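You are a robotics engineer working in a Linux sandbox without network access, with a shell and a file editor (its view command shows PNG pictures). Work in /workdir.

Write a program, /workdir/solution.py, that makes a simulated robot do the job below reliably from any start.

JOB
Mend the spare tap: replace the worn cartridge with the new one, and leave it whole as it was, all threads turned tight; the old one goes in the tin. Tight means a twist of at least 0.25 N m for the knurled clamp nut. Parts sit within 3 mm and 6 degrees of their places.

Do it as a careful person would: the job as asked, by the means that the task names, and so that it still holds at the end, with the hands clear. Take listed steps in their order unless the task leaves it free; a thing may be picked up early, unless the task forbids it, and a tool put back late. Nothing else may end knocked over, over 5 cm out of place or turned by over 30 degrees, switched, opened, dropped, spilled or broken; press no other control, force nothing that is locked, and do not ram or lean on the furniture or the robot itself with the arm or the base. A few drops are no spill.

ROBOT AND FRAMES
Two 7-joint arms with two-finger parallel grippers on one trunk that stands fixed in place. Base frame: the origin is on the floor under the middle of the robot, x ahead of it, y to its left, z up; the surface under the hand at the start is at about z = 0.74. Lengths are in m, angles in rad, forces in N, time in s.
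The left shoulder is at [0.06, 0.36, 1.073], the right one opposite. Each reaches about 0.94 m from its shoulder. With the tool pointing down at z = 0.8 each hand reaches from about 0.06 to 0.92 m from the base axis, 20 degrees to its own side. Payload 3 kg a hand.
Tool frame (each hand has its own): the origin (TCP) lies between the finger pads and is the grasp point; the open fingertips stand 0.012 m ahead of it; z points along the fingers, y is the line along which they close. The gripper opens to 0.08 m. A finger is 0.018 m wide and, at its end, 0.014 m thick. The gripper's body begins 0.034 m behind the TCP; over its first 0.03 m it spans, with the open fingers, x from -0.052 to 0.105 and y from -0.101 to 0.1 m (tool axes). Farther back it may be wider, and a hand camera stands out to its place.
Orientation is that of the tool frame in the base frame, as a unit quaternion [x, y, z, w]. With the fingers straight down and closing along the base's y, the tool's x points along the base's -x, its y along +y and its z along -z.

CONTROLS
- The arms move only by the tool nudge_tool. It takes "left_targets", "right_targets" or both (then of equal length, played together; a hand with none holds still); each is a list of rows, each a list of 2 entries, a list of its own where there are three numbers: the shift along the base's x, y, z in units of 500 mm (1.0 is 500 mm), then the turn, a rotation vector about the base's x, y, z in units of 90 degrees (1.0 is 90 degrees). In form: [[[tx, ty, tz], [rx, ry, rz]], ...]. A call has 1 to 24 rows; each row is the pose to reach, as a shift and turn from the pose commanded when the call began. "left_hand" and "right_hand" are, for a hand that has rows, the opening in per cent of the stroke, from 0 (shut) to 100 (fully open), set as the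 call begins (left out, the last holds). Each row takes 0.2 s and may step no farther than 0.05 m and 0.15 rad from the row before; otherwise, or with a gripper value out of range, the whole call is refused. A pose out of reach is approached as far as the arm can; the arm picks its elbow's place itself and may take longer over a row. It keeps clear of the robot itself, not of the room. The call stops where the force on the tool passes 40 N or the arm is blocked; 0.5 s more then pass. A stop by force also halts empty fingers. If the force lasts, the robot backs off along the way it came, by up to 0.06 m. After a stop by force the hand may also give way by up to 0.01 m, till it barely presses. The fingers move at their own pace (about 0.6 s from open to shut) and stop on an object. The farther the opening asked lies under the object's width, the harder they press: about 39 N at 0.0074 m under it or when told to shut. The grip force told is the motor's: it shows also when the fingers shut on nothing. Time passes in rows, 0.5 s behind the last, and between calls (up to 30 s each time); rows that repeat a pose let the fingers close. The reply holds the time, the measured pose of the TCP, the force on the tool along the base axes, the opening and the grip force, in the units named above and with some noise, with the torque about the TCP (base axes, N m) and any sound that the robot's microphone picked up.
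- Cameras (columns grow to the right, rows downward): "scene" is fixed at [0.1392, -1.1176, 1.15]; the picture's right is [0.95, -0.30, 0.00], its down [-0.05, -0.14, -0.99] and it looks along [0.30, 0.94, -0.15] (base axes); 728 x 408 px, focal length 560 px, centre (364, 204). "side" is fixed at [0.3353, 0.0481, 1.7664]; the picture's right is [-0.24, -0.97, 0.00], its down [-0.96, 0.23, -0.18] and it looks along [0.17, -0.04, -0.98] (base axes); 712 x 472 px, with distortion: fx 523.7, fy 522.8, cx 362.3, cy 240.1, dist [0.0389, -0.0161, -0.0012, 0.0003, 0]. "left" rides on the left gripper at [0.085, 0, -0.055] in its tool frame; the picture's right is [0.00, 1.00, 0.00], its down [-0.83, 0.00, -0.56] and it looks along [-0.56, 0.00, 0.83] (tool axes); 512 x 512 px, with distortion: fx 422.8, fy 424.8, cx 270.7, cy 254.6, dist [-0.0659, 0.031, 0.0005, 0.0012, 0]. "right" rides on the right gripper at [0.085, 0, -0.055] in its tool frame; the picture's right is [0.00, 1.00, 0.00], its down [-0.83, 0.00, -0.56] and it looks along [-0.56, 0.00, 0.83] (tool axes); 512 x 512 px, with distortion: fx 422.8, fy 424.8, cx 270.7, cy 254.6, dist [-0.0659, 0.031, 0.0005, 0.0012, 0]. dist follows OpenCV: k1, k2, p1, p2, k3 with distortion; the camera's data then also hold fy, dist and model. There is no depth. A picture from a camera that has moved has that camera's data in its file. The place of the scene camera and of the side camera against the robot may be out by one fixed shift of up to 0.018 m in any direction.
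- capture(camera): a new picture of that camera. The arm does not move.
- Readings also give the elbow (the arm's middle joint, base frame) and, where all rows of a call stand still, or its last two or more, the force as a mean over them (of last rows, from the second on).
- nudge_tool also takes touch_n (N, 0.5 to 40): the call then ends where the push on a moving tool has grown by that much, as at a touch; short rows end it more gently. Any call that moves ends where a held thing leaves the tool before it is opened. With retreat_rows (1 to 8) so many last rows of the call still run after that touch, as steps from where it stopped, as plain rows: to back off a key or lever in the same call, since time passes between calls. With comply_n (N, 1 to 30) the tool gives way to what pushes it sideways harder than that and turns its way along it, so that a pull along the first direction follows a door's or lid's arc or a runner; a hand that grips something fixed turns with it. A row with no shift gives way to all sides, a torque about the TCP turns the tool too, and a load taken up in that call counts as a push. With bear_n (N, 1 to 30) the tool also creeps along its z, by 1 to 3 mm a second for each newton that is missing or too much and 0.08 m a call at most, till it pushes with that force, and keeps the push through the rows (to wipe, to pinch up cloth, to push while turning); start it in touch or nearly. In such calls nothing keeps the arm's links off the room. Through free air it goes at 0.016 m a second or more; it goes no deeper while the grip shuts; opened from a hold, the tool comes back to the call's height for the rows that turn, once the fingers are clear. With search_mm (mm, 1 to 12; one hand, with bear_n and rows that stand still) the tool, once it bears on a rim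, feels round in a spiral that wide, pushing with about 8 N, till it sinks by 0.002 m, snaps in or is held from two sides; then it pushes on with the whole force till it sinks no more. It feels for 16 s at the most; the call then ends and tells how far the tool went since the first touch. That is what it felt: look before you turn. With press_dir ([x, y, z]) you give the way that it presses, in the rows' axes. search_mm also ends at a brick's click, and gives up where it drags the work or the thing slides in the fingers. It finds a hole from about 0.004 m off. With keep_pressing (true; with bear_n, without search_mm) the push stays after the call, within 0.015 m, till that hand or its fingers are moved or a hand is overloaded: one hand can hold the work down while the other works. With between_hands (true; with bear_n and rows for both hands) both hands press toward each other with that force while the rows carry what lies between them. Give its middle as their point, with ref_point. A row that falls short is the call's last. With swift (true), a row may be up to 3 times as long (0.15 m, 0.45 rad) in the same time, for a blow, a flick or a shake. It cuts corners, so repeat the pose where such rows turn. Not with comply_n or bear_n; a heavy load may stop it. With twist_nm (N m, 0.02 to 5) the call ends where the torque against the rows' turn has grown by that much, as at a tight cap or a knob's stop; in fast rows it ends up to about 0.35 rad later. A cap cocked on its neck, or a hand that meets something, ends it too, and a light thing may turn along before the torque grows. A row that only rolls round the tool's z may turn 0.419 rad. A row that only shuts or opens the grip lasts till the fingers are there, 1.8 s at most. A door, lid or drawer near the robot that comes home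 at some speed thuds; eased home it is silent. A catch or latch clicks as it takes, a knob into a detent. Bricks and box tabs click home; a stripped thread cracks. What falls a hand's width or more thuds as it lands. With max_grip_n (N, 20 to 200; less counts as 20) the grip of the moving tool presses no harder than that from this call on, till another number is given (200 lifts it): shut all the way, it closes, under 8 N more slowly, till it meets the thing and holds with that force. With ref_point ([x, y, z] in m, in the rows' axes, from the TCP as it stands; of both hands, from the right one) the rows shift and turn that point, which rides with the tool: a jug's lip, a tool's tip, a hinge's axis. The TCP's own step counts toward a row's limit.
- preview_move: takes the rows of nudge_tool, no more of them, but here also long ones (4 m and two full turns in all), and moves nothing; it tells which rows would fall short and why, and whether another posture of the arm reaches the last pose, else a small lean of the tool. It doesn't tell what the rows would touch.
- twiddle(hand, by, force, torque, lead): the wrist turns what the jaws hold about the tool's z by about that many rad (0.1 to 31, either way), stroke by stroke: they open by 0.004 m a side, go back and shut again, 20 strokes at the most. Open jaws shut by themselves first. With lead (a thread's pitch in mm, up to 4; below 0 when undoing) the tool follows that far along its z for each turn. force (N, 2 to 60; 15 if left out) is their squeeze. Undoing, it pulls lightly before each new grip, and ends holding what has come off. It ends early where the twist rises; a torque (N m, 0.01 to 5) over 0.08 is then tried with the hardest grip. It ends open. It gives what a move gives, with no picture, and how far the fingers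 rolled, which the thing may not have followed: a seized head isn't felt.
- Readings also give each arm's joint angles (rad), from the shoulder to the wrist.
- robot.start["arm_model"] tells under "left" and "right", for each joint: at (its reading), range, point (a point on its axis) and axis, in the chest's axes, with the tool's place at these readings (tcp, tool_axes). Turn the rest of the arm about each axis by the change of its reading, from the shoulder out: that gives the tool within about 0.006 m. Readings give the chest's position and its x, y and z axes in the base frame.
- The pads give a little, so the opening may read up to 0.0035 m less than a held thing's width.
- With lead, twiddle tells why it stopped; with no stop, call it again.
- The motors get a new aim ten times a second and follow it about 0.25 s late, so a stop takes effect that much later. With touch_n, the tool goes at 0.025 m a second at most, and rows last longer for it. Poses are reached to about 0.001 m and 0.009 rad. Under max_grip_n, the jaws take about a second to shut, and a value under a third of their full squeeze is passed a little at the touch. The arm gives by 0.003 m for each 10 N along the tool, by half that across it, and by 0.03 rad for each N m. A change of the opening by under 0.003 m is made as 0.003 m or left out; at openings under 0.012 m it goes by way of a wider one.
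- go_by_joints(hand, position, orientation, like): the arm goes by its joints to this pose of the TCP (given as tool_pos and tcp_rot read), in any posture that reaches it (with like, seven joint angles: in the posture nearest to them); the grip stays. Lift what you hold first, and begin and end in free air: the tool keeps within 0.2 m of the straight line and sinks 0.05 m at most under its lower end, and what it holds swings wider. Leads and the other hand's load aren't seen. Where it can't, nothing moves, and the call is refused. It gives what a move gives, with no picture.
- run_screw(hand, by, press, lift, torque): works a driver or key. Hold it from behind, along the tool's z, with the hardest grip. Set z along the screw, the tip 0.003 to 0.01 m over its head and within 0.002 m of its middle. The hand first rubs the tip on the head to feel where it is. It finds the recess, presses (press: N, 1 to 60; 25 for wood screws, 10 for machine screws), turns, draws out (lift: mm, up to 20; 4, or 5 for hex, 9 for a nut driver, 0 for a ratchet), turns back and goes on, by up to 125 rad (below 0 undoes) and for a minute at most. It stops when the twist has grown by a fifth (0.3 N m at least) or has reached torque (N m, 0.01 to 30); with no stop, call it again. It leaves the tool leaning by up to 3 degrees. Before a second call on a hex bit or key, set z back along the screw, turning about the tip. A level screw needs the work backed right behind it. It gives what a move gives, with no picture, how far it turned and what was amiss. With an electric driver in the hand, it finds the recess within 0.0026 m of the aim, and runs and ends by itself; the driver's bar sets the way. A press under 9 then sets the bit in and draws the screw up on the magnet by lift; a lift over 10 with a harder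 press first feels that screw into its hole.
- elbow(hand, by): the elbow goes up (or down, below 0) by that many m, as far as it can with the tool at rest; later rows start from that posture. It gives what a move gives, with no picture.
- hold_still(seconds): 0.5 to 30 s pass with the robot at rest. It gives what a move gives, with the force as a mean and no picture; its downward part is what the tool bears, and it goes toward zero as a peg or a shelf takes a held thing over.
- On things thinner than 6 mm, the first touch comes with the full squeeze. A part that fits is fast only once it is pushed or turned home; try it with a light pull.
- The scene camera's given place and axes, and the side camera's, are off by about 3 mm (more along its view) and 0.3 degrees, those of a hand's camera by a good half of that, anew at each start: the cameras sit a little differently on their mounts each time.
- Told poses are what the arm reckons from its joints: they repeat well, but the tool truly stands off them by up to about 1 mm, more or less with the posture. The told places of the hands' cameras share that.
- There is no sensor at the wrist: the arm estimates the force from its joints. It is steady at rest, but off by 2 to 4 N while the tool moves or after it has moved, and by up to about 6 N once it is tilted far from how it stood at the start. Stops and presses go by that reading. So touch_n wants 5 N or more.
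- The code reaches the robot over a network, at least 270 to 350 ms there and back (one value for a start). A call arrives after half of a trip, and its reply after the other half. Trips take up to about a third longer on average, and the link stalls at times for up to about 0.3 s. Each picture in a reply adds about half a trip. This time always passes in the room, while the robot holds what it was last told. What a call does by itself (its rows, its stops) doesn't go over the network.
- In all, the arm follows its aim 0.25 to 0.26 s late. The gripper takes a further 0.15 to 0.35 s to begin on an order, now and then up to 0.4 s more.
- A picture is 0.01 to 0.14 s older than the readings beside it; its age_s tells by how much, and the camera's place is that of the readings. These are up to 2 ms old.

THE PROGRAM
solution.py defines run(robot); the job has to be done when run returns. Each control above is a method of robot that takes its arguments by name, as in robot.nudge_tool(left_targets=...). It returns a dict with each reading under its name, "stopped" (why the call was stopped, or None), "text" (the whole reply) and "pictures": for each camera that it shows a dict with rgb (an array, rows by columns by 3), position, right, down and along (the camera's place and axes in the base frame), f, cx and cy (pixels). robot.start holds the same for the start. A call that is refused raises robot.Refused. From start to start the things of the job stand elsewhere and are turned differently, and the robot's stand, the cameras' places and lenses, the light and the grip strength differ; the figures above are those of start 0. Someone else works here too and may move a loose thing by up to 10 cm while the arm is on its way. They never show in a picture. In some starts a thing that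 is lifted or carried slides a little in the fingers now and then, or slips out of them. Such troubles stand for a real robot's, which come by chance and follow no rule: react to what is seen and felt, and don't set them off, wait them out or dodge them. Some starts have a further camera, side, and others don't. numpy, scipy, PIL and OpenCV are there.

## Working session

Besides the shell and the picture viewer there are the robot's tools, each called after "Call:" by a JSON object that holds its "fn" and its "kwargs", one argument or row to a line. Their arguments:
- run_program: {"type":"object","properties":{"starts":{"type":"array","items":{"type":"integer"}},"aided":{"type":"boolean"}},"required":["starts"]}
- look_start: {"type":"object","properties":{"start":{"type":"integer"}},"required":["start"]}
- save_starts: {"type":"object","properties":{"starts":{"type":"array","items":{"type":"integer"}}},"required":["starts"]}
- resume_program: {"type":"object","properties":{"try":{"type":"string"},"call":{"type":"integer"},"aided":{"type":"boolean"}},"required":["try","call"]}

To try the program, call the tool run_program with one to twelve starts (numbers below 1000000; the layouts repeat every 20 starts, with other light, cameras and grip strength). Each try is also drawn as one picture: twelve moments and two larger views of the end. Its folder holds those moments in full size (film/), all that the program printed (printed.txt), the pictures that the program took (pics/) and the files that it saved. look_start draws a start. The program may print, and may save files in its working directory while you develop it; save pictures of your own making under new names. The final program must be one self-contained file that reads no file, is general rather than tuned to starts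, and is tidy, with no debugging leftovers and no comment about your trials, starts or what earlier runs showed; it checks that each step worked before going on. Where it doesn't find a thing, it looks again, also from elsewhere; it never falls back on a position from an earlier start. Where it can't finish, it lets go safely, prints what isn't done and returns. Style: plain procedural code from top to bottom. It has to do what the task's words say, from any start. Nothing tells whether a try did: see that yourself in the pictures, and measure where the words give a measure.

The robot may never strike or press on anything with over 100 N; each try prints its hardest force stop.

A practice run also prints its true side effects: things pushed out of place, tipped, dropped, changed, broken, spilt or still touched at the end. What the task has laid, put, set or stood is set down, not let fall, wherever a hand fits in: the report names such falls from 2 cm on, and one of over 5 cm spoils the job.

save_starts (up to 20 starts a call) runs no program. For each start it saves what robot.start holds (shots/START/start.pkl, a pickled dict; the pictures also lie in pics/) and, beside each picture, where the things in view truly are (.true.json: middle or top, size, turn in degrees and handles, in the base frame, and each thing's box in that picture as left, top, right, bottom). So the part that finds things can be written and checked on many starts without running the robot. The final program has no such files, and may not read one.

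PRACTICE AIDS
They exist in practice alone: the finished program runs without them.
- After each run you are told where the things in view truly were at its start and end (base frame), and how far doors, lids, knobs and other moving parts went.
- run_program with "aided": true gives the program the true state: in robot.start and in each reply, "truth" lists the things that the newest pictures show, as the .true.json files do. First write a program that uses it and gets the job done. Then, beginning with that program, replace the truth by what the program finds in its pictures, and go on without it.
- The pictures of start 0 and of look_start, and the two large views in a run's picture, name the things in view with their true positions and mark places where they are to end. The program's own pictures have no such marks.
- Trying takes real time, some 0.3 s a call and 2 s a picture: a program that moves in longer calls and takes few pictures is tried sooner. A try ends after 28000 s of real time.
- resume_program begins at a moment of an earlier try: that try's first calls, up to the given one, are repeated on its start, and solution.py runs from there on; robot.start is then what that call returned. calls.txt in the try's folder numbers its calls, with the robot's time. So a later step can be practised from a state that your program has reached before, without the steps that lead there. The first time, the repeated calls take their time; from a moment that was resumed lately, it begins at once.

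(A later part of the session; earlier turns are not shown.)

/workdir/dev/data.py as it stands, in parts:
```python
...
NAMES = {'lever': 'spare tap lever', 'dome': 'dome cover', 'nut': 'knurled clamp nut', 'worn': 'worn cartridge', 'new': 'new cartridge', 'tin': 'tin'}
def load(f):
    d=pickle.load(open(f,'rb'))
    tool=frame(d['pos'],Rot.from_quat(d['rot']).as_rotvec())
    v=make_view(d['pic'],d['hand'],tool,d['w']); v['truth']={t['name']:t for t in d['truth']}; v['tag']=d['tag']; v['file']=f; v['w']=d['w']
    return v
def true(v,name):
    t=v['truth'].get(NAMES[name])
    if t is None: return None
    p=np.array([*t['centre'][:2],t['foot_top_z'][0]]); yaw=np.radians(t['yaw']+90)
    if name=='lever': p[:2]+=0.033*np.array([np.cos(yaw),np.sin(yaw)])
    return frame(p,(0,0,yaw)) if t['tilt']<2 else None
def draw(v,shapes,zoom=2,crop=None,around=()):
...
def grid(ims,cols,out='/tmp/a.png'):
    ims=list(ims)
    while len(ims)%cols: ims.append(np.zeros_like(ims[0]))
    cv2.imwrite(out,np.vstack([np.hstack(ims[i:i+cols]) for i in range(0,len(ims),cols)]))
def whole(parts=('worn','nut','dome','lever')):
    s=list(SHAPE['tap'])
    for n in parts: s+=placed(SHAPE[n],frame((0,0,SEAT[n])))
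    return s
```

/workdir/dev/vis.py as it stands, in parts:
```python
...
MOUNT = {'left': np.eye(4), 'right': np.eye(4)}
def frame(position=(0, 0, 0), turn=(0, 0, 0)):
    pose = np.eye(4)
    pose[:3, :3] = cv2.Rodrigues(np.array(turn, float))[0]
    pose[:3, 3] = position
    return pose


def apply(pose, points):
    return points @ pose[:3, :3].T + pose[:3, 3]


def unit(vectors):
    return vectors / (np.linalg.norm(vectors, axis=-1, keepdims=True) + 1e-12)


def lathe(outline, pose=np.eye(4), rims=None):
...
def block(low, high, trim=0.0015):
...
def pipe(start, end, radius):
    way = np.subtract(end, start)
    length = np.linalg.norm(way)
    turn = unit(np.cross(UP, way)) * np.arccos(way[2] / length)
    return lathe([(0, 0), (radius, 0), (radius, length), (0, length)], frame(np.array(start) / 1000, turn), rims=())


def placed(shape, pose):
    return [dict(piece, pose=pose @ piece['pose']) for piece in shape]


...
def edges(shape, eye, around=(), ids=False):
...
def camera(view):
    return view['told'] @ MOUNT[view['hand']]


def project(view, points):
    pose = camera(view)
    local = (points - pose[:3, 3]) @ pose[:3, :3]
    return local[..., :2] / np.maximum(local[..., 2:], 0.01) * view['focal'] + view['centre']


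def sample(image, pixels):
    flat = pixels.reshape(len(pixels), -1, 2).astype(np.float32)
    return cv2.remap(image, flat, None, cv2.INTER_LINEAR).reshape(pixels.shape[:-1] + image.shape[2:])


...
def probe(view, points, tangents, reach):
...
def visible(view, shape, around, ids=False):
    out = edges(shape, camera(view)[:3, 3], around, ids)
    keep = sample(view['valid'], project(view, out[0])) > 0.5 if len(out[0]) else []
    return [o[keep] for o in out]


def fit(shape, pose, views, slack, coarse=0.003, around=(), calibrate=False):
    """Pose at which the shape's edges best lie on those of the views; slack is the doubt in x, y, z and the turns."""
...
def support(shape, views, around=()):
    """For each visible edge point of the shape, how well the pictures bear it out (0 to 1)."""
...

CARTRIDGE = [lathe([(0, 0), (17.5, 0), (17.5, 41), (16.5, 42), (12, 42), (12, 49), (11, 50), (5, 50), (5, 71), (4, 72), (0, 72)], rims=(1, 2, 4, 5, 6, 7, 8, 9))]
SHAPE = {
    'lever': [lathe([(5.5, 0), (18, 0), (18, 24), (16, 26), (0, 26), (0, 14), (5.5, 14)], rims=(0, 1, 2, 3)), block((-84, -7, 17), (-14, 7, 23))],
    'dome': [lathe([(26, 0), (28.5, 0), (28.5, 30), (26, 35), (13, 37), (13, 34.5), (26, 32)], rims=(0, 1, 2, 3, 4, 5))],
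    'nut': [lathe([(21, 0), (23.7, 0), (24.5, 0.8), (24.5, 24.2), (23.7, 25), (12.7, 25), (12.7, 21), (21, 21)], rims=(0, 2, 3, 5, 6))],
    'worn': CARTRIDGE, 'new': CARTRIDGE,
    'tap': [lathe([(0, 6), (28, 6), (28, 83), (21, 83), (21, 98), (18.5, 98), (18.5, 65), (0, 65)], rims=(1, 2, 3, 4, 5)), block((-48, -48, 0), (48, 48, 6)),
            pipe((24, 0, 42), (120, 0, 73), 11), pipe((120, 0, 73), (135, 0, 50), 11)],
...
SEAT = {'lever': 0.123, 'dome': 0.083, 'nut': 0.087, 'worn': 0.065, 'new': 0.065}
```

View /tmp/a.png

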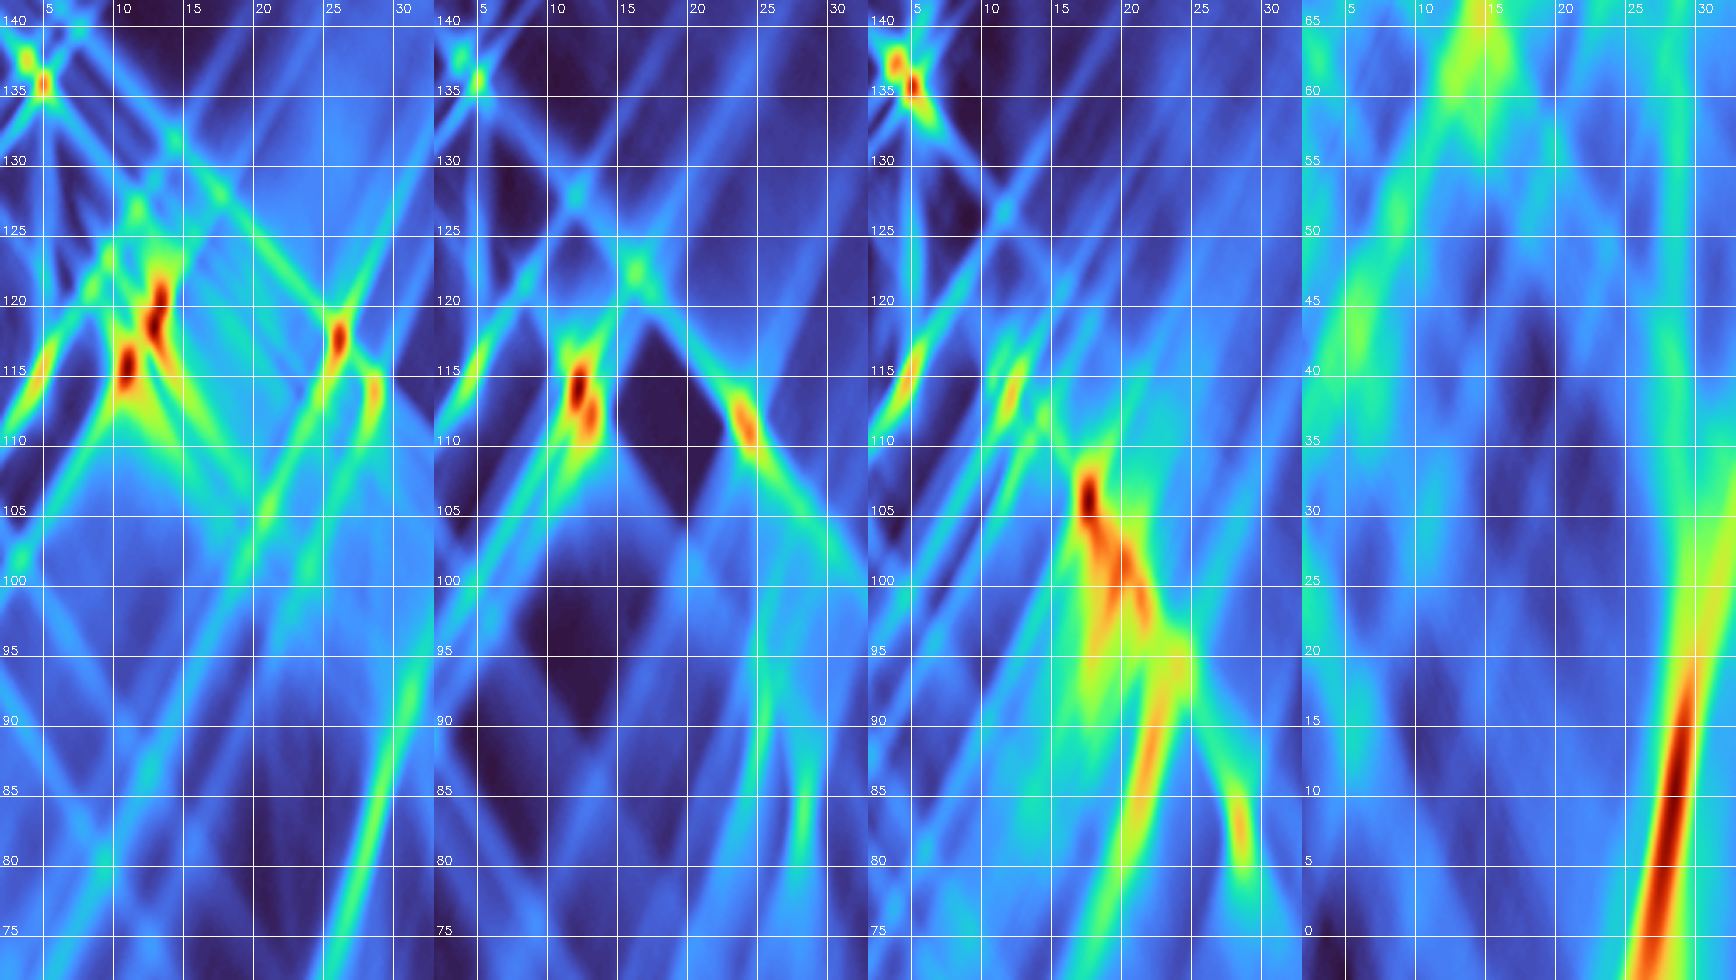

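```bash
cd /workdir; python3 - <<'E'
s=open('dev/vis.py').read()
s=s.replace("(26, 0), (28.5, 0), (28.5, 30), (26, 35), (13, 37), (13, 34.5), (26, 32)","(26.5, 0), (28.5, 0), (28.5, 31), (26, 34.7), (13, 37), (13, 35), (26.5, 31)")
s=s.replace("(12.7, 25), (12.7, 21)","(13, 25), (13, 21)")
s=s.replace("(21, 83), (21, 98), (18.5, 98), (18.5, 65), (0, 65)], rims=(1, 2, 3, 4, 5))","(21.3, 83), (21.3, 100), (20.3, 101), (18.5, 101), (18.5, 65), (0, 65)], rims=(1, 2, 3, 4, 6))")
open('dev/vis.py','w').write(s)
E
ls runs/014_start7 | tr '\n' ' ' | cut -c1-1500; cat > /tmp/t4.py <<'E'
import sys; sys.path.insert(0,'/workdir/dev'); sys.path.insert(0,'/tmp')
from data import *
ims=[]
for run in ('013_start2','014_start7'):
    v=load(glob.glob('/workdir/runs/%s/v*_tap_dome.pkl'%run)[0]); T=true(v,'dome'); T[2,3]=.74
    fs=glob.glob('/workdir/runs/%s/v*_on_new.pkl'%run)+sorted(glob.glob('/workdir/runs/%s/v*_held_new.pkl'%run))[1:2]+sorted(glob.glob('/workdir/runs/%s/v*_held_worn.pkl'%run))[1:2]
    for f,parts in zip(fs,(('new',),(),())):
        v=load(f); s=whole(parts); P=fit(s,T,[v],[.003,.003,.003,3e-3,3e-3,.01],0.002)
        im=draw(v,[placed(s,P)],4); c=(project(v,apply(P,np.array([[0,0,.07]])))[0]*4).astype(int); x,y=np.clip(c-310,0,2048-620); ims.append(im[y:y+620,x:x+620])
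grid(ims,3)
E
python3 /tmp/t4.py
```

```text
calls.txt film film.png pics printed.txt solution.py v001_survey.pkl v002_survey.pkl v003_cal.pkl v004_cal.pkl v005_cal.pkl v006_cal.pkl v007_cal.pkl v008_cal.pkl v009_tap_lever.pkl v010_held_lever.pkl v011_held_lever.pkl v012_held_lever.pkl v013_held_lever.pkl v014_laid_lever.pkl v015_tap_dome.pkl v016_held_dome.pkl v017_held_dome.pkl v018_held_dome.pkl v019_held_dome.pkl v020_laid_dome.pkl v021_tap_nut.pkl v022_held_nut.pkl v023_held_nut.pkl v024_held_nut.pkl v025_laid_nut.pkl v026_tap_worn.pkl v027_held_worn.pkl v028_held_worn.pkl v029_held_worn.pkl v030_held_worn.pkl v031_laid_worn.pkl v032_high_new.pkl v033_low_new.pkl v034_at_new.pkl v035_held_new.pkl v036_held_new.pkl v037_held_new.pkl v038_on_new.pkl v039_high_nut.pkl v040_low_nut.pkl v041_at_nut.pkl 
```

View /tmp/a.png

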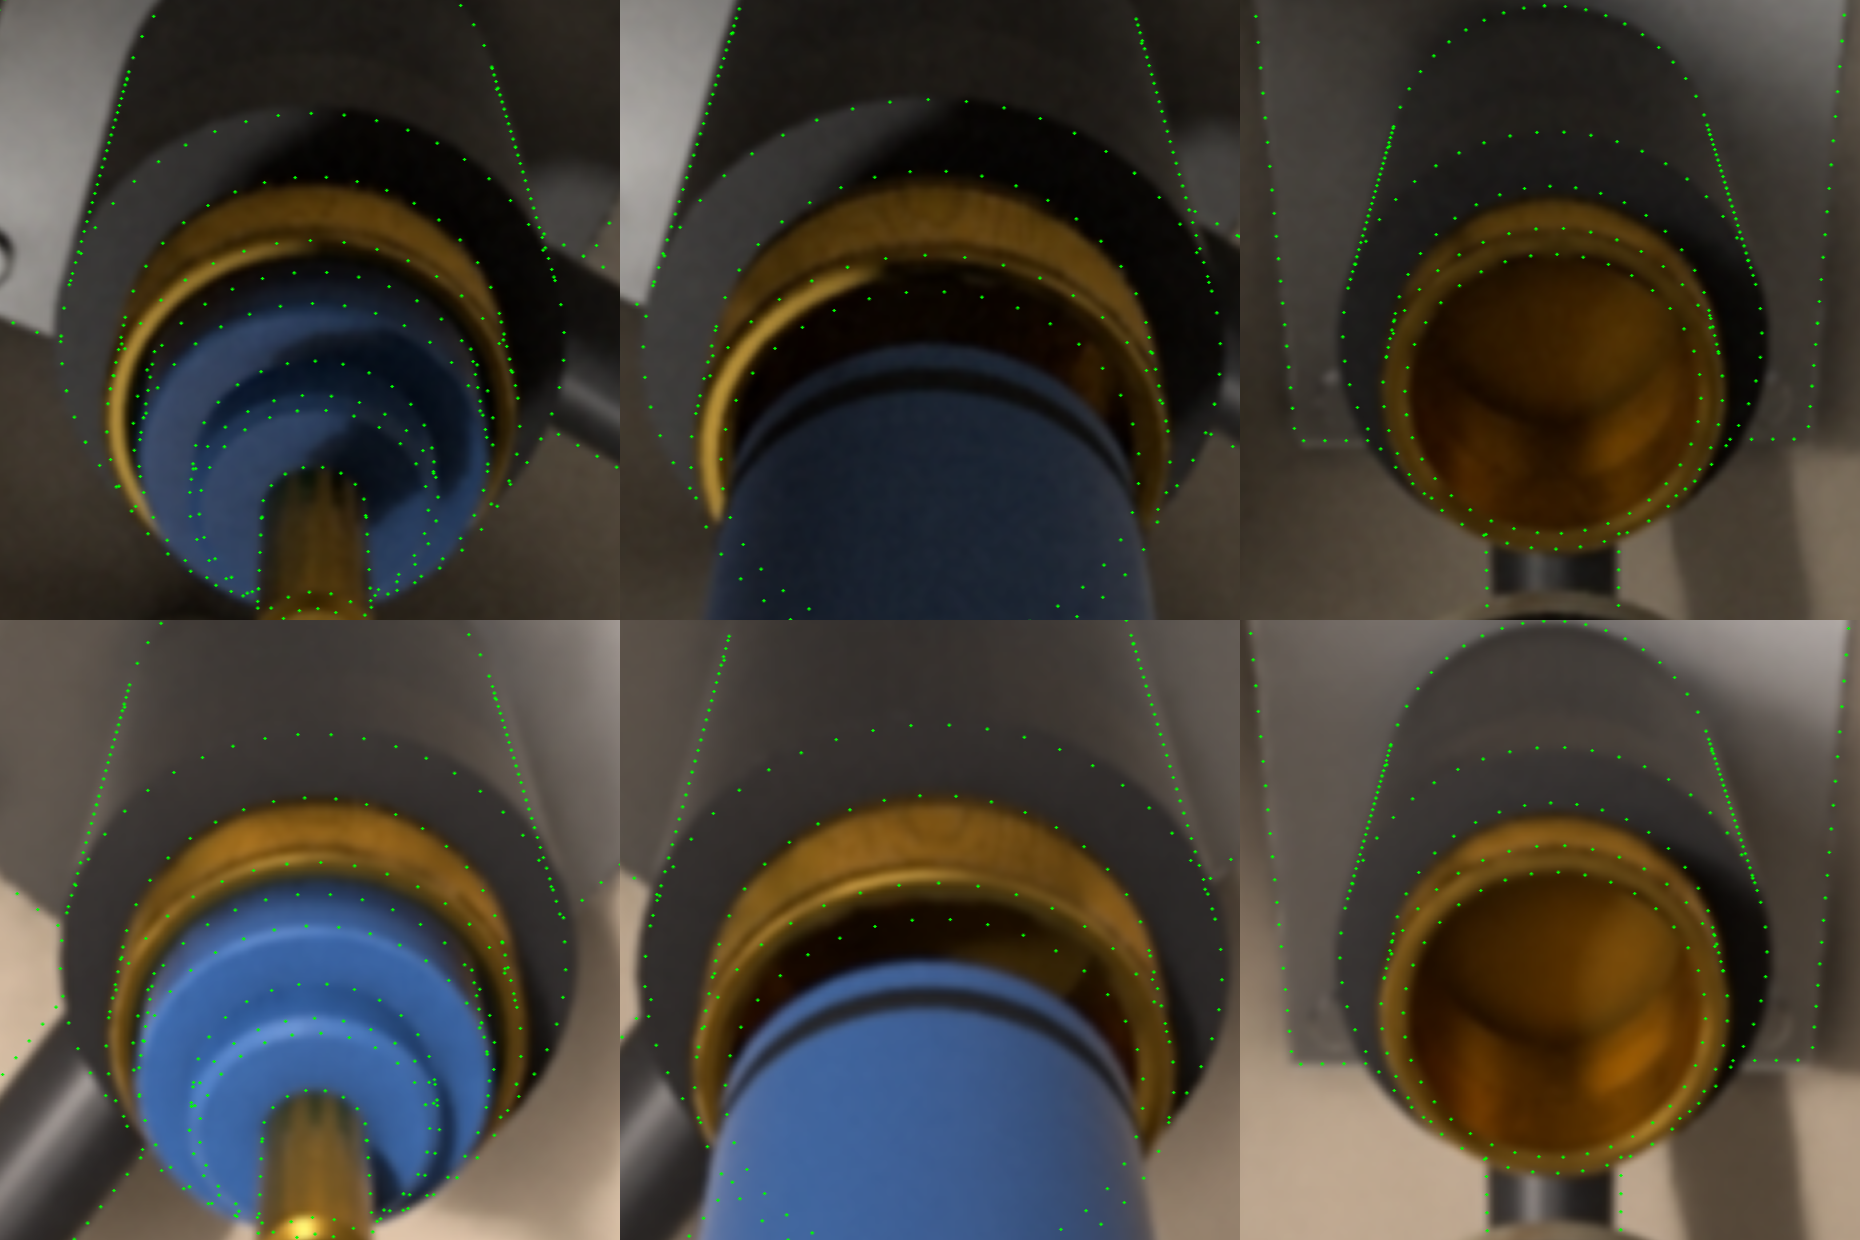

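```bash
cd /workdir; python3 - <<'E'
s=open('dev/vis.py').read()
s=s.replace("(0, 6), (28, 6), (28, 83), (21.3, 83), (21.3, 100), (20.3, 101), (18.5, 101), (18.5, 65), (0, 65)], rims=(1, 2, 3, 4, 6))","(0, 6), (28, 6), (28, 83), (21, 85), (21, 99), (19.3, 100), (18.3, 99), (18.3, 65), (0, 65)], rims=(1, 2, 3, 4, 5, 6))")
open('dev/vis.py','w').write(s)
E
cat > dev/dims.py <<'E'
import sys; sys.path.insert(0,'/workdir/dev')
from data import *
from collections import defaultdict
def named(parts):
    s=[dict(p,name='tap%d'%i) for i,p in enumerate(SHAPE['tap'])]
    for n in parts: s+=[dict(p,name=('cart' if n in('worn','new') else n)+str(i)) for i,p in enumerate(placed(SHAPE[n],frame((0,0,SEAT[n]))))]
    return s
keys={}; blocks=[]; stat=defaultdict(list)
def add(v,s,P,sig):
    sh=placed(s,P); pts,tan,ids=visible(v,sh,(),True)
    if len(pts)<20: return
    _,n,off,st=probe(v,pts,tan,3); eye=camera(v); loc=(pts-eye[:3,3])@eye[:3,:3]
    sl=n*v['focal']/loc[:,2:]; sl=np.c_[sl,-(sl*loc[:,:2]).sum(1)/loc[:,2]]; push=sl@eye[:3,:3].T
    share=st*np.exp(-.5*(off/1.2)**2); w=share.sum(1)/(share.sum(1)+.15); r=(share*off).sum(1)/np.maximum(share.sum(1),1e-9)
    J=np.zeros((len(pts),120))
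    for i,(p,t) in enumerate(zip(pts,ids)):
        pc=sh[t//1000]; R=pc['pose'][:3,:3]; l=(p-pc['pose'][:3,3])@R; g=push[i]@R
        if 'half' in pc:
            for a in range(3):
                if abs(abs(l[a])-pc['half'][a])<1e-6: J[i,keys.setdefault((pc['name'],'xyz'[a],'hi' if l[a]>0 else 'lo'),len(keys))]=g[a]
            stat[(pc['name'],0)].append(share[i].max())
        else:
            J[i,keys.setdefault((pc['name'],int(t%1000),'r'),len(keys))]=g[:2]@unit(l[:2])
            if t%1000<100: J[i,keys.setdefault((pc['name'],int(t%1000),'z'),len(keys))]=g[2]
            stat[(pc['name'],int(t%1000))].append(share[i].max())
    N=np.c_[push,np.cross(pts-pts.mean(0),push)]
    A=np.c_[J,N]; H=(A.T*w)@A*.3; b=A.T@(w*r)*.3
    H[120:,120:]+=np.diag(1/np.array(sig)**2)
    K=H[:120,120:]@np.linalg.inv(H[120:,120:])
    blocks.append((H[:120,:120]-K@H[120:,:120],b[:120]-K@b[120:]))
sets={'cal':('dome','lever'),'tap_lever':('dome','lever'),'tap_dome':('worn','dome'),'tap_nut':('worn','nut'),'tap_worn':('worn',),'on_new':('new',),'on_nut':('new','nut'),'on_dome':('new','dome')}
ms=[]
for run in sorted(glob.glob('/workdir/runs/01[34]_start*')):
    vs=[load(f) for f in sorted(glob.glob(run+'/v*_cal.pkl'))]
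    T=true(vs[0],'dome'); T[2,3]=.74
    for h in ('left','right'):
        MOUNT[h]=np.eye(4); w=[v for v in vs if v['hand']==h]
        P=fit(whole(('dome','lever')),T,w,[.005,.005,1e-4,1e-4,1e-4,.01],0.003,calibrate=True)
        ms.append(np.r_[MOUNT[h][:3,3]*1000,np.degrees(Rot.from_matrix(MOUNT[h][:3,:3]).as_rotvec()),(P-T)[:2,3]*1000])
    for tag,parts in sets.items():
        for f in glob.glob(run+'/v*_%s.pkl'%tag):
            v=load(f); s=named(parts); sig=[.002,.002,.002,.004,.004,.01]
            add(v,s,fit(s,T,[v],sig,0.002),sig)
    for f in sorted(glob.glob(run+'/v*_held_worn.pkl'))[1:2]:
        v=load(f); s=named(()); add(v,s,fit(s,T,[v],sig,0.002),sig)
    for name in ('lever','dome','nut','new'):
        for tag in ('low_','at_','held_'):
            for f in sorted(glob.glob(run+'/v*_%s.pkl'%(tag+name)))[:3]:
                v=load(f); P=true(v,name)
                if P is None: continue
                s=[dict(p,name=('cart' if name=='new' else name)+str(i)) for i,p in enumerate(SHAPE[name])]
                sig=[.002,.002,.002,.01,.01,.02]; P=fit(s,P,[v],sig,0.002)
                if support(placed(s,P),[v]).mean()>.3: add(v,s,P,sig)
print('mount mean',np.mean(ms,0).round(2),'sd',np.std(ms,0).round(2))
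H=sum(b[0] for b in blocks); b=sum(b[1] for b in blocks)
pr=np.full(120,1/0.002**2)
for k in [('lever0',3,'z'),('lever0',101,'r'),('cart0',9,'z'),('cart0',101,'r'),('dome0',4,'z'),('dome0',101,'r'),('nut0',5,'z'),('nut0',102,'r'),('tap1','z','lo')]: pr[keys[k]]=1e12
x=np.linalg.solve(H+np.diag(pr),b); sd=np.sqrt(np.diag(np.linalg.inv(H+np.diag(pr))))
by=defaultdict(list)
for k in sorted(keys,key=str): by[k[0]].append('%s%s %+.2f%s'%(k[1],k[2],x[keys[k]]*1000,'?' if sd[keys[k]]>.0002 else ''))
for n in by: print(n,' '.join(by[n])); print('    support',{k[1]:round(float(np.mean(s)),2) for k,s in sorted(stat.items()) if k[0]==n})
E
time python3 dev/dims.py
```

```text
mount mean [ 0.08  0.5  -1.44 -0.06 -0.02 -0.01 -0.07  0.07] sd [0.96 1.08 2.23 0.15 0.13 0.08 0.54 0.5 ]
cart0 1r -0.04 1z +0.47 101r -0.00 104r -0.00 107r -0.05 2r -0.06 2z +0.09 4r +0.01 4z -0.11 5r +0.03 5z -0.31 6r -0.04 6z +0.17 7r -0.12 7z -0.13 8r +0.04 8z -0.09 9r -0.15 9z +0.00
    support {1: 0.65, 2: 0.74, 4: 0.63, 5: 0.67, 6: 0.55, 7: 0.81, 8: 0.67, 9: 0.55, 101: 0.74, 104: 0.67, 107: 0.76}
dome0 0r -0.22 0z +0.01? 1r +0.08 1z +0.07 101r -0.00 2r +0.11 2z -0.77 3r +0.09 3z -0.13 4r +0.31 4z -0.00 5r +0.04 5z -0.44
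    support {0: 0.22, 1: 0.76, 2: 0.6, 3: 0.75, 4: 0.5, 5: 0.52, 101: 0.71}
lever0 1r -0.10 1z -0.26 101r -0.00 2r +0.03 2z -0.16 3r +0.09 3z +0.00
    support {1: 0.52, 2: 0.68, 3: 0.6, 101: 0.67}
lever1 xlo +0.15 yhi -0.22 ylo +0.14 zhi -0.54 zlo +2.64?
    support {0: 0.48}
nut0 0r +2.02? 0z -1.47? 102r +0.00 2r +0.12 2z +0.00 3r -0.12 3z +0.10 5r +0.01 5z -0.00 6r +0.08 6z -0.05
    support {0: 0.23, 2: 0.82, 3: 0.76, 5: 0.73, 6: 0.58, 102: 0.73}
tap0 1r +0.32 1z +1.53? 101r +0.18 103r +0.18 2r +0.36 2z -0.44 3r +0.12 3z +0.67? 4r +0.11 4z -0.29 5r +0.09 5z -0.14 6r -0.05 6z -1.06
    support {1: 0.66, 2: 0.63, 3: 0.7, 4: 0.61, 5: 0.56, 6: 0.54, 101: 0.66, 103: 0.75}
tap1 xhi -0.07 xlo +0.17 yhi -0.33 ylo +0.17 zhi -0.22 zlo +0.00
    support {0: 0.58}
tap2 101r -0.71
    support {101: 0.48}
tap3 101r -0.27
    support {101: 0.4}
real	0m34.485s
user	0m47.052s
sys	0m0.836s
```

```bash
cd /workdir; python3 - <<'E'
s=open('dev/vis.py').read()
i=s.index('CARTRIDGE = ')
s=s[:i]+'''CARTRIDGE = [lathe([(0, 0), (17.5, 0.4), (17.5, 41), (16.5, 42), (12, 42), (12, 48.7), (11, 50), (5, 50), (5, 71), (3.9, 72), (0, 72)], rims=(1, 2, 4, 5, 6, 7, 8, 9))]
SHAPE = {
    'lever': [lathe([(5.5, 0), (18, 0), (18, 23.9), (16, 26), (0, 26), (0, 14), (5.5, 14)], rims=(0, 1, 2, 3)), block((-84, -6.8, 17.5), (-14, 6.8, 22.5))],
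    'dome': [lathe([(26.3, 0), (28.5, 0), (28.5, 30.2), (26, 34.6), (13.2, 37), (13, 34.6), (26.3, 30)], rims=(0, 1, 2, 3, 4, 5))],
    'nut': [lathe([(22, 0), (23.7, 0), (24.5, 0.8), (24.5, 24.2), (23.7, 25), (13, 25), (13, 21), (22, 21)], rims=(0, 2, 3, 5, 6))],
    'worn': CARTRIDGE, 'new': CARTRIDGE,
    'tap': [lathe([(0, 6), (28.2, 6.5), (28.2, 82.7), (21.1, 85.3), (21.1, 98.7), (19.4, 99.9), (18.3, 98), (18.3, 65), (0, 65)], rims=(1, 2, 3, 4, 5, 6)), block((-47.8, -47.8, 0), (47.8, 47.8, 5.8)),
            pipe((24, 0, 42), (120, 0, 73), 10.4), pipe((120, 0, 73), (135, 0, 50), 10.6)],
    'tin': [block((-45, -55, 0), (45, 55, 26), 0.012)],
}
SEAT = {'lever': 0.123, 'dome': 0.083, 'nut': 0.087, 'worn': 0.065, 'new': 0.065}
'''
open('dev/vis.py','w').write(s)
E
python3 dev/dims.py | grep -v support; cat > /tmp/t4.py <<'E'
import sys; sys.path.insert(0,'/workdir/dev'); sys.path.insert(0,'/tmp')
from data import *
ims=[]
for run in ('013_start2','014_start7','014_start9'):
    for f in glob.glob('/workdir/runs/%s/v*_laid_worn.pkl'%run):
        v=load(f); ims.append(draw(v,[placed(SHAPE['tin'],true(v,'tin'))],2.0 if 0 else 2,600))
for f in ['/workdir/runs/014_start7/v001_survey.pkl','/workdir/runs/014_start7/v005_cal.pkl','/workdir/runs/014_start9/v005_cal.pkl']:
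    v=load(f); T=true(v,'dome'); T[2,3]=.74
    s=whole(('dome','lever')); P=fit(s,T,[v],[.003,.003,.003,.003,.003,.01])
    ims.append(draw(v,[placed(s,P)],3 if 'survey' in f else 2,600))
grid(ims,3)
E
python3 /tmp/t4.py
```

```text
mount mean [-0.02  1.1  -0.85  0.16  0.    0.   -0.07  0.04] sd [0.8  1.03 2.25 0.12 0.11 0.08 0.53 0.51]
cart0 1r -0.04 1z +0.30 101r -0.00 104r -0.00 107r -0.05 2r -0.05 2z +0.09 4r +0.02 4z -0.11 5r +0.01 5z -0.06 6r -0.04 6z +0.16 7r -0.10 7z -0.14 8r +0.04 8z -0.10 9r -0.10 9z +0.00
dome0 0r +0.04? 0z -0.11? 1r +0.11 1z -0.05 101r -0.00 2r +0.07 2z -0.34 3r +0.09 3z -0.12 4r +0.25 4z -0.00 5r +0.08 5z -0.31
lever0 1r -0.13 1z -0.31 101r -0.00 2r -0.00 2z -0.06 3r +0.07 3z +0.00
lever1 xlo -0.14 yhi -0.16 ylo +0.14 zhi -0.57 zlo +2.08
nut0 0r +0.51? 0z -0.36? 102r +0.00 2r +0.14 2z +0.01 3r -0.13 3z +0.10 5r +0.01 5z -0.00 6r +0.09 6z -0.06
tap0 1r +0.23 1z +0.67? 101r +0.07 103r +0.16 2r +0.23 2z -0.28 3r +0.23 3z +0.91? 4r +0.09 4z -0.28 5r +0.08 5z +0.00 6r -0.02 6z -0.79
tap1 xhi -0.16 xlo +0.14 yhi -0.29 ylo +0.03 zhi +0.02 zlo +0.00
tap2 101r -0.25
tap3 101r -0.04
```

View /tmp/a.png

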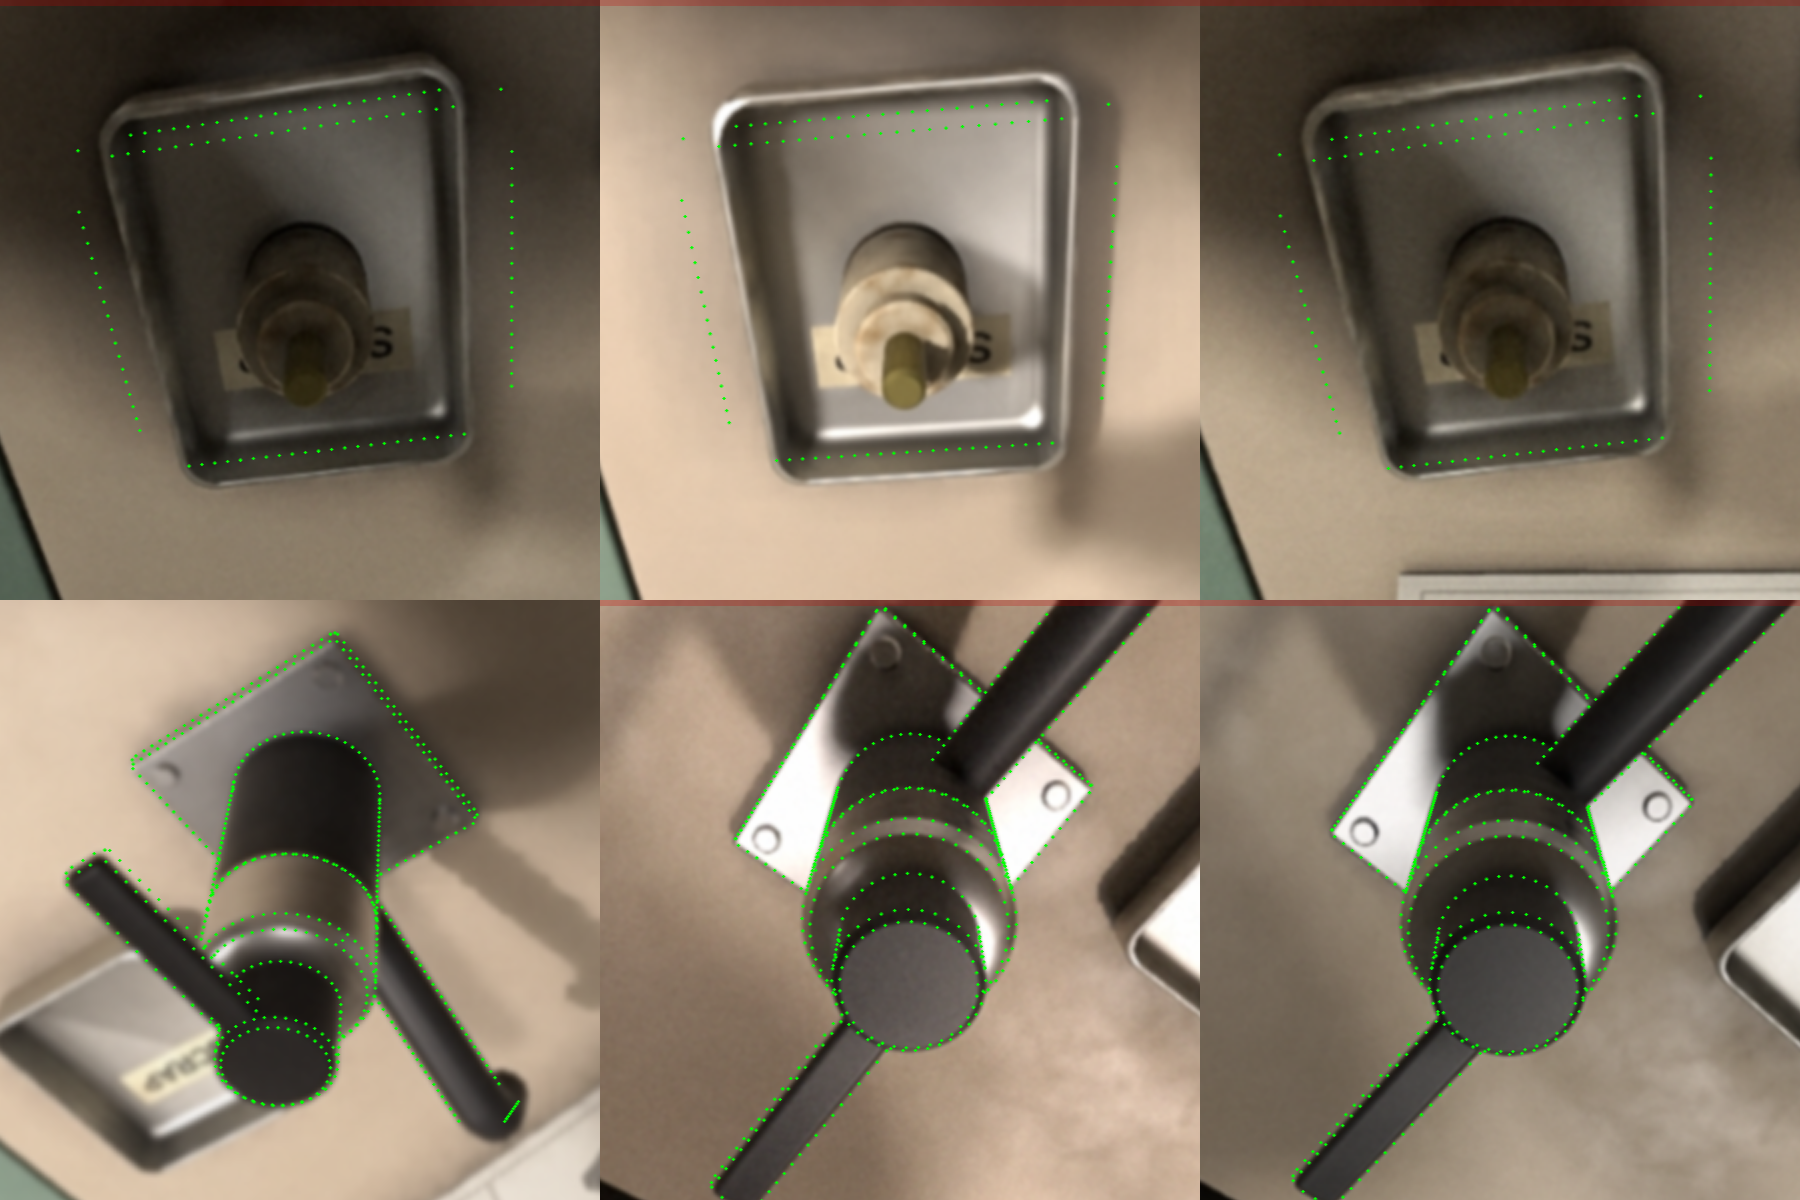

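```bash
cd /workdir; python3 - <<'E'
s=open('dev/vis.py').read()
s=s.replace("""    'tin': [block((-45, -55, 0), (45, 55, 26), 0.012)],""","""    'tin': [block((-47, y, 24), (47, y + 2, 26)) for y in (-45, 43)] + [block((x, -37, 24), (x + 2, 37, 26)) for x in (-55, 53)],""")
s=s.replace("(0, 6), (28.2, 6.5), (28.2, 82.7), (21.1, 85.3), (21.1, 98.7), (19.4, 99.9), (18.3, 98)","(0, 6), (28.2, 6.5), (28.3, 82.5), (21.2, 86), (21.2, 98.5), (19.4, 99.9), (18.3, 97.5)")
s=s.replace("block((-84, -6.8, 17.5), (-14, 6.8, 22.5))","block((-84, -6.7, 18.5), (-14, 6.7, 22.2))").replace("73), 10.4)","73), 10.2)")
open('dev/vis.py','w').write(s)
E
cat > /tmp/t5.py <<'E'
import sys; sys.path.insert(0,'/workdir/dev'); sys.path.insert(0,'/tmp')
from data import *
from collections import defaultdict
def chroma(im):
    l=np.log(im+8); return np.stack([l[...,0]-l[...,2],l[...,1]-(l[...,0]+l[...,2])/2,im.mean(-1)],-1)
out=defaultdict(list)
for run in sorted(glob.glob('/workdir/runs/01[347]_start*')):
    for f in sorted(glob.glob(run+'/v*.pkl')):
        if not any(k in f for k in ('high_','laid_','survey','low_')): continue
        v=load(f); c=chroma(v['image']); 
        if 'survey' in f:
            T=true(v,'dome')
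            if T is not None:
                a=np.linspace(0,6.28,200); ring=np.c_[T[0,3]+.12*np.cos(a)-.05,T[1,3]+.12*np.sin(a),.74+0*a]
                ref=np.median(sample(c.astype(np.float32),project(v,ring)),0); out['ref'].append(ref); refs=globals().setdefault('refs',{}); refs[run,v['hand']]=ref
            continue
        if (run,v['hand']) not in refs: continue
        ref=refs[run,v['hand']]
        for n in NAMES:
            P=true(v,n)
            if P is None or P[2,3]>.746: continue
            s=placed(SHAPE[n][:1] if n!='tin' else SHAPE[n],P); p,_=visible(v,s,())
            if len(p)<.9*len(edges(s,camera(v)[:3,3])[0]): continue
            m=np.zeros((512,512),np.uint8); cv2.fillConvexPoly(m,cv2.convexHull(project(v,p).astype(np.int32)),1)
            inner=cv2.erode(m,np.ones((7,7)))>0; outer=(cv2.dilate(m,np.ones((41,41)))>0)&(cv2.dilate(m,np.ones((15,15)))==0)&(v['valid']>0)
            out[n].append(np.median(c[inner],0)-ref*[1,1,0]); out['table'].append(np.median(c[outer],0)-ref*[1,1,0])
for k in out: print(k,len(out[k]),*[np.percentile(np.array(out[k])[:,i],[0,5,50,95,100]).round(2) for i in range(3)])
E
python3 /tmp/t5.py
```

```text
ref 24 [0.2  0.21 0.27 0.37 0.37] [0.   0.01 0.03 0.05 0.05] [ 80.53  83.17 127.9  159.59 173.85]
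lever 161 [-0.21 -0.19 -0.13 -0.    0.06] [-0.03 -0.03 -0.02  0.    0.01] [12.6  15.78 42.23 77.53 91.69]
table 514 [-0.13 -0.02  0.01  0.11  0.18] [-0.01 -0.    0.    0.01  0.12] [ 29.89  42.44 116.32 153.33 183.78]
dome 66 [-0.07 -0.07 -0.02  0.01  0.02] [-0.01 -0.01 -0.01  0.    0.01] [ 40.53  57.77  76.09  99.09 119.55]
new 111 [-1.06 -1.03 -0.86 -0.63  0.31] [-0.05 -0.05 -0.03 -0.01  0.06] [25.81 41.54 66.23 81.97 91.02]
nut 100 [0.74 0.97 1.16 1.34 1.4 ] [0.3  0.32 0.37 0.42 0.44] [ 31.53  38.54  56.52  83.45 163.64]
tin 61 [-0.1  -0.1  -0.09  0.    0.04] [-0.   -0.    0.    0.01  0.03] [ 46.9   81.11 104.06 124.62 143.91]
worn 15 [0.05 0.05 0.08 0.24 0.33] [0.03 0.03 0.04 0.07 0.12] [ 31.06  41.28  82.07 129.11 131.51]
```

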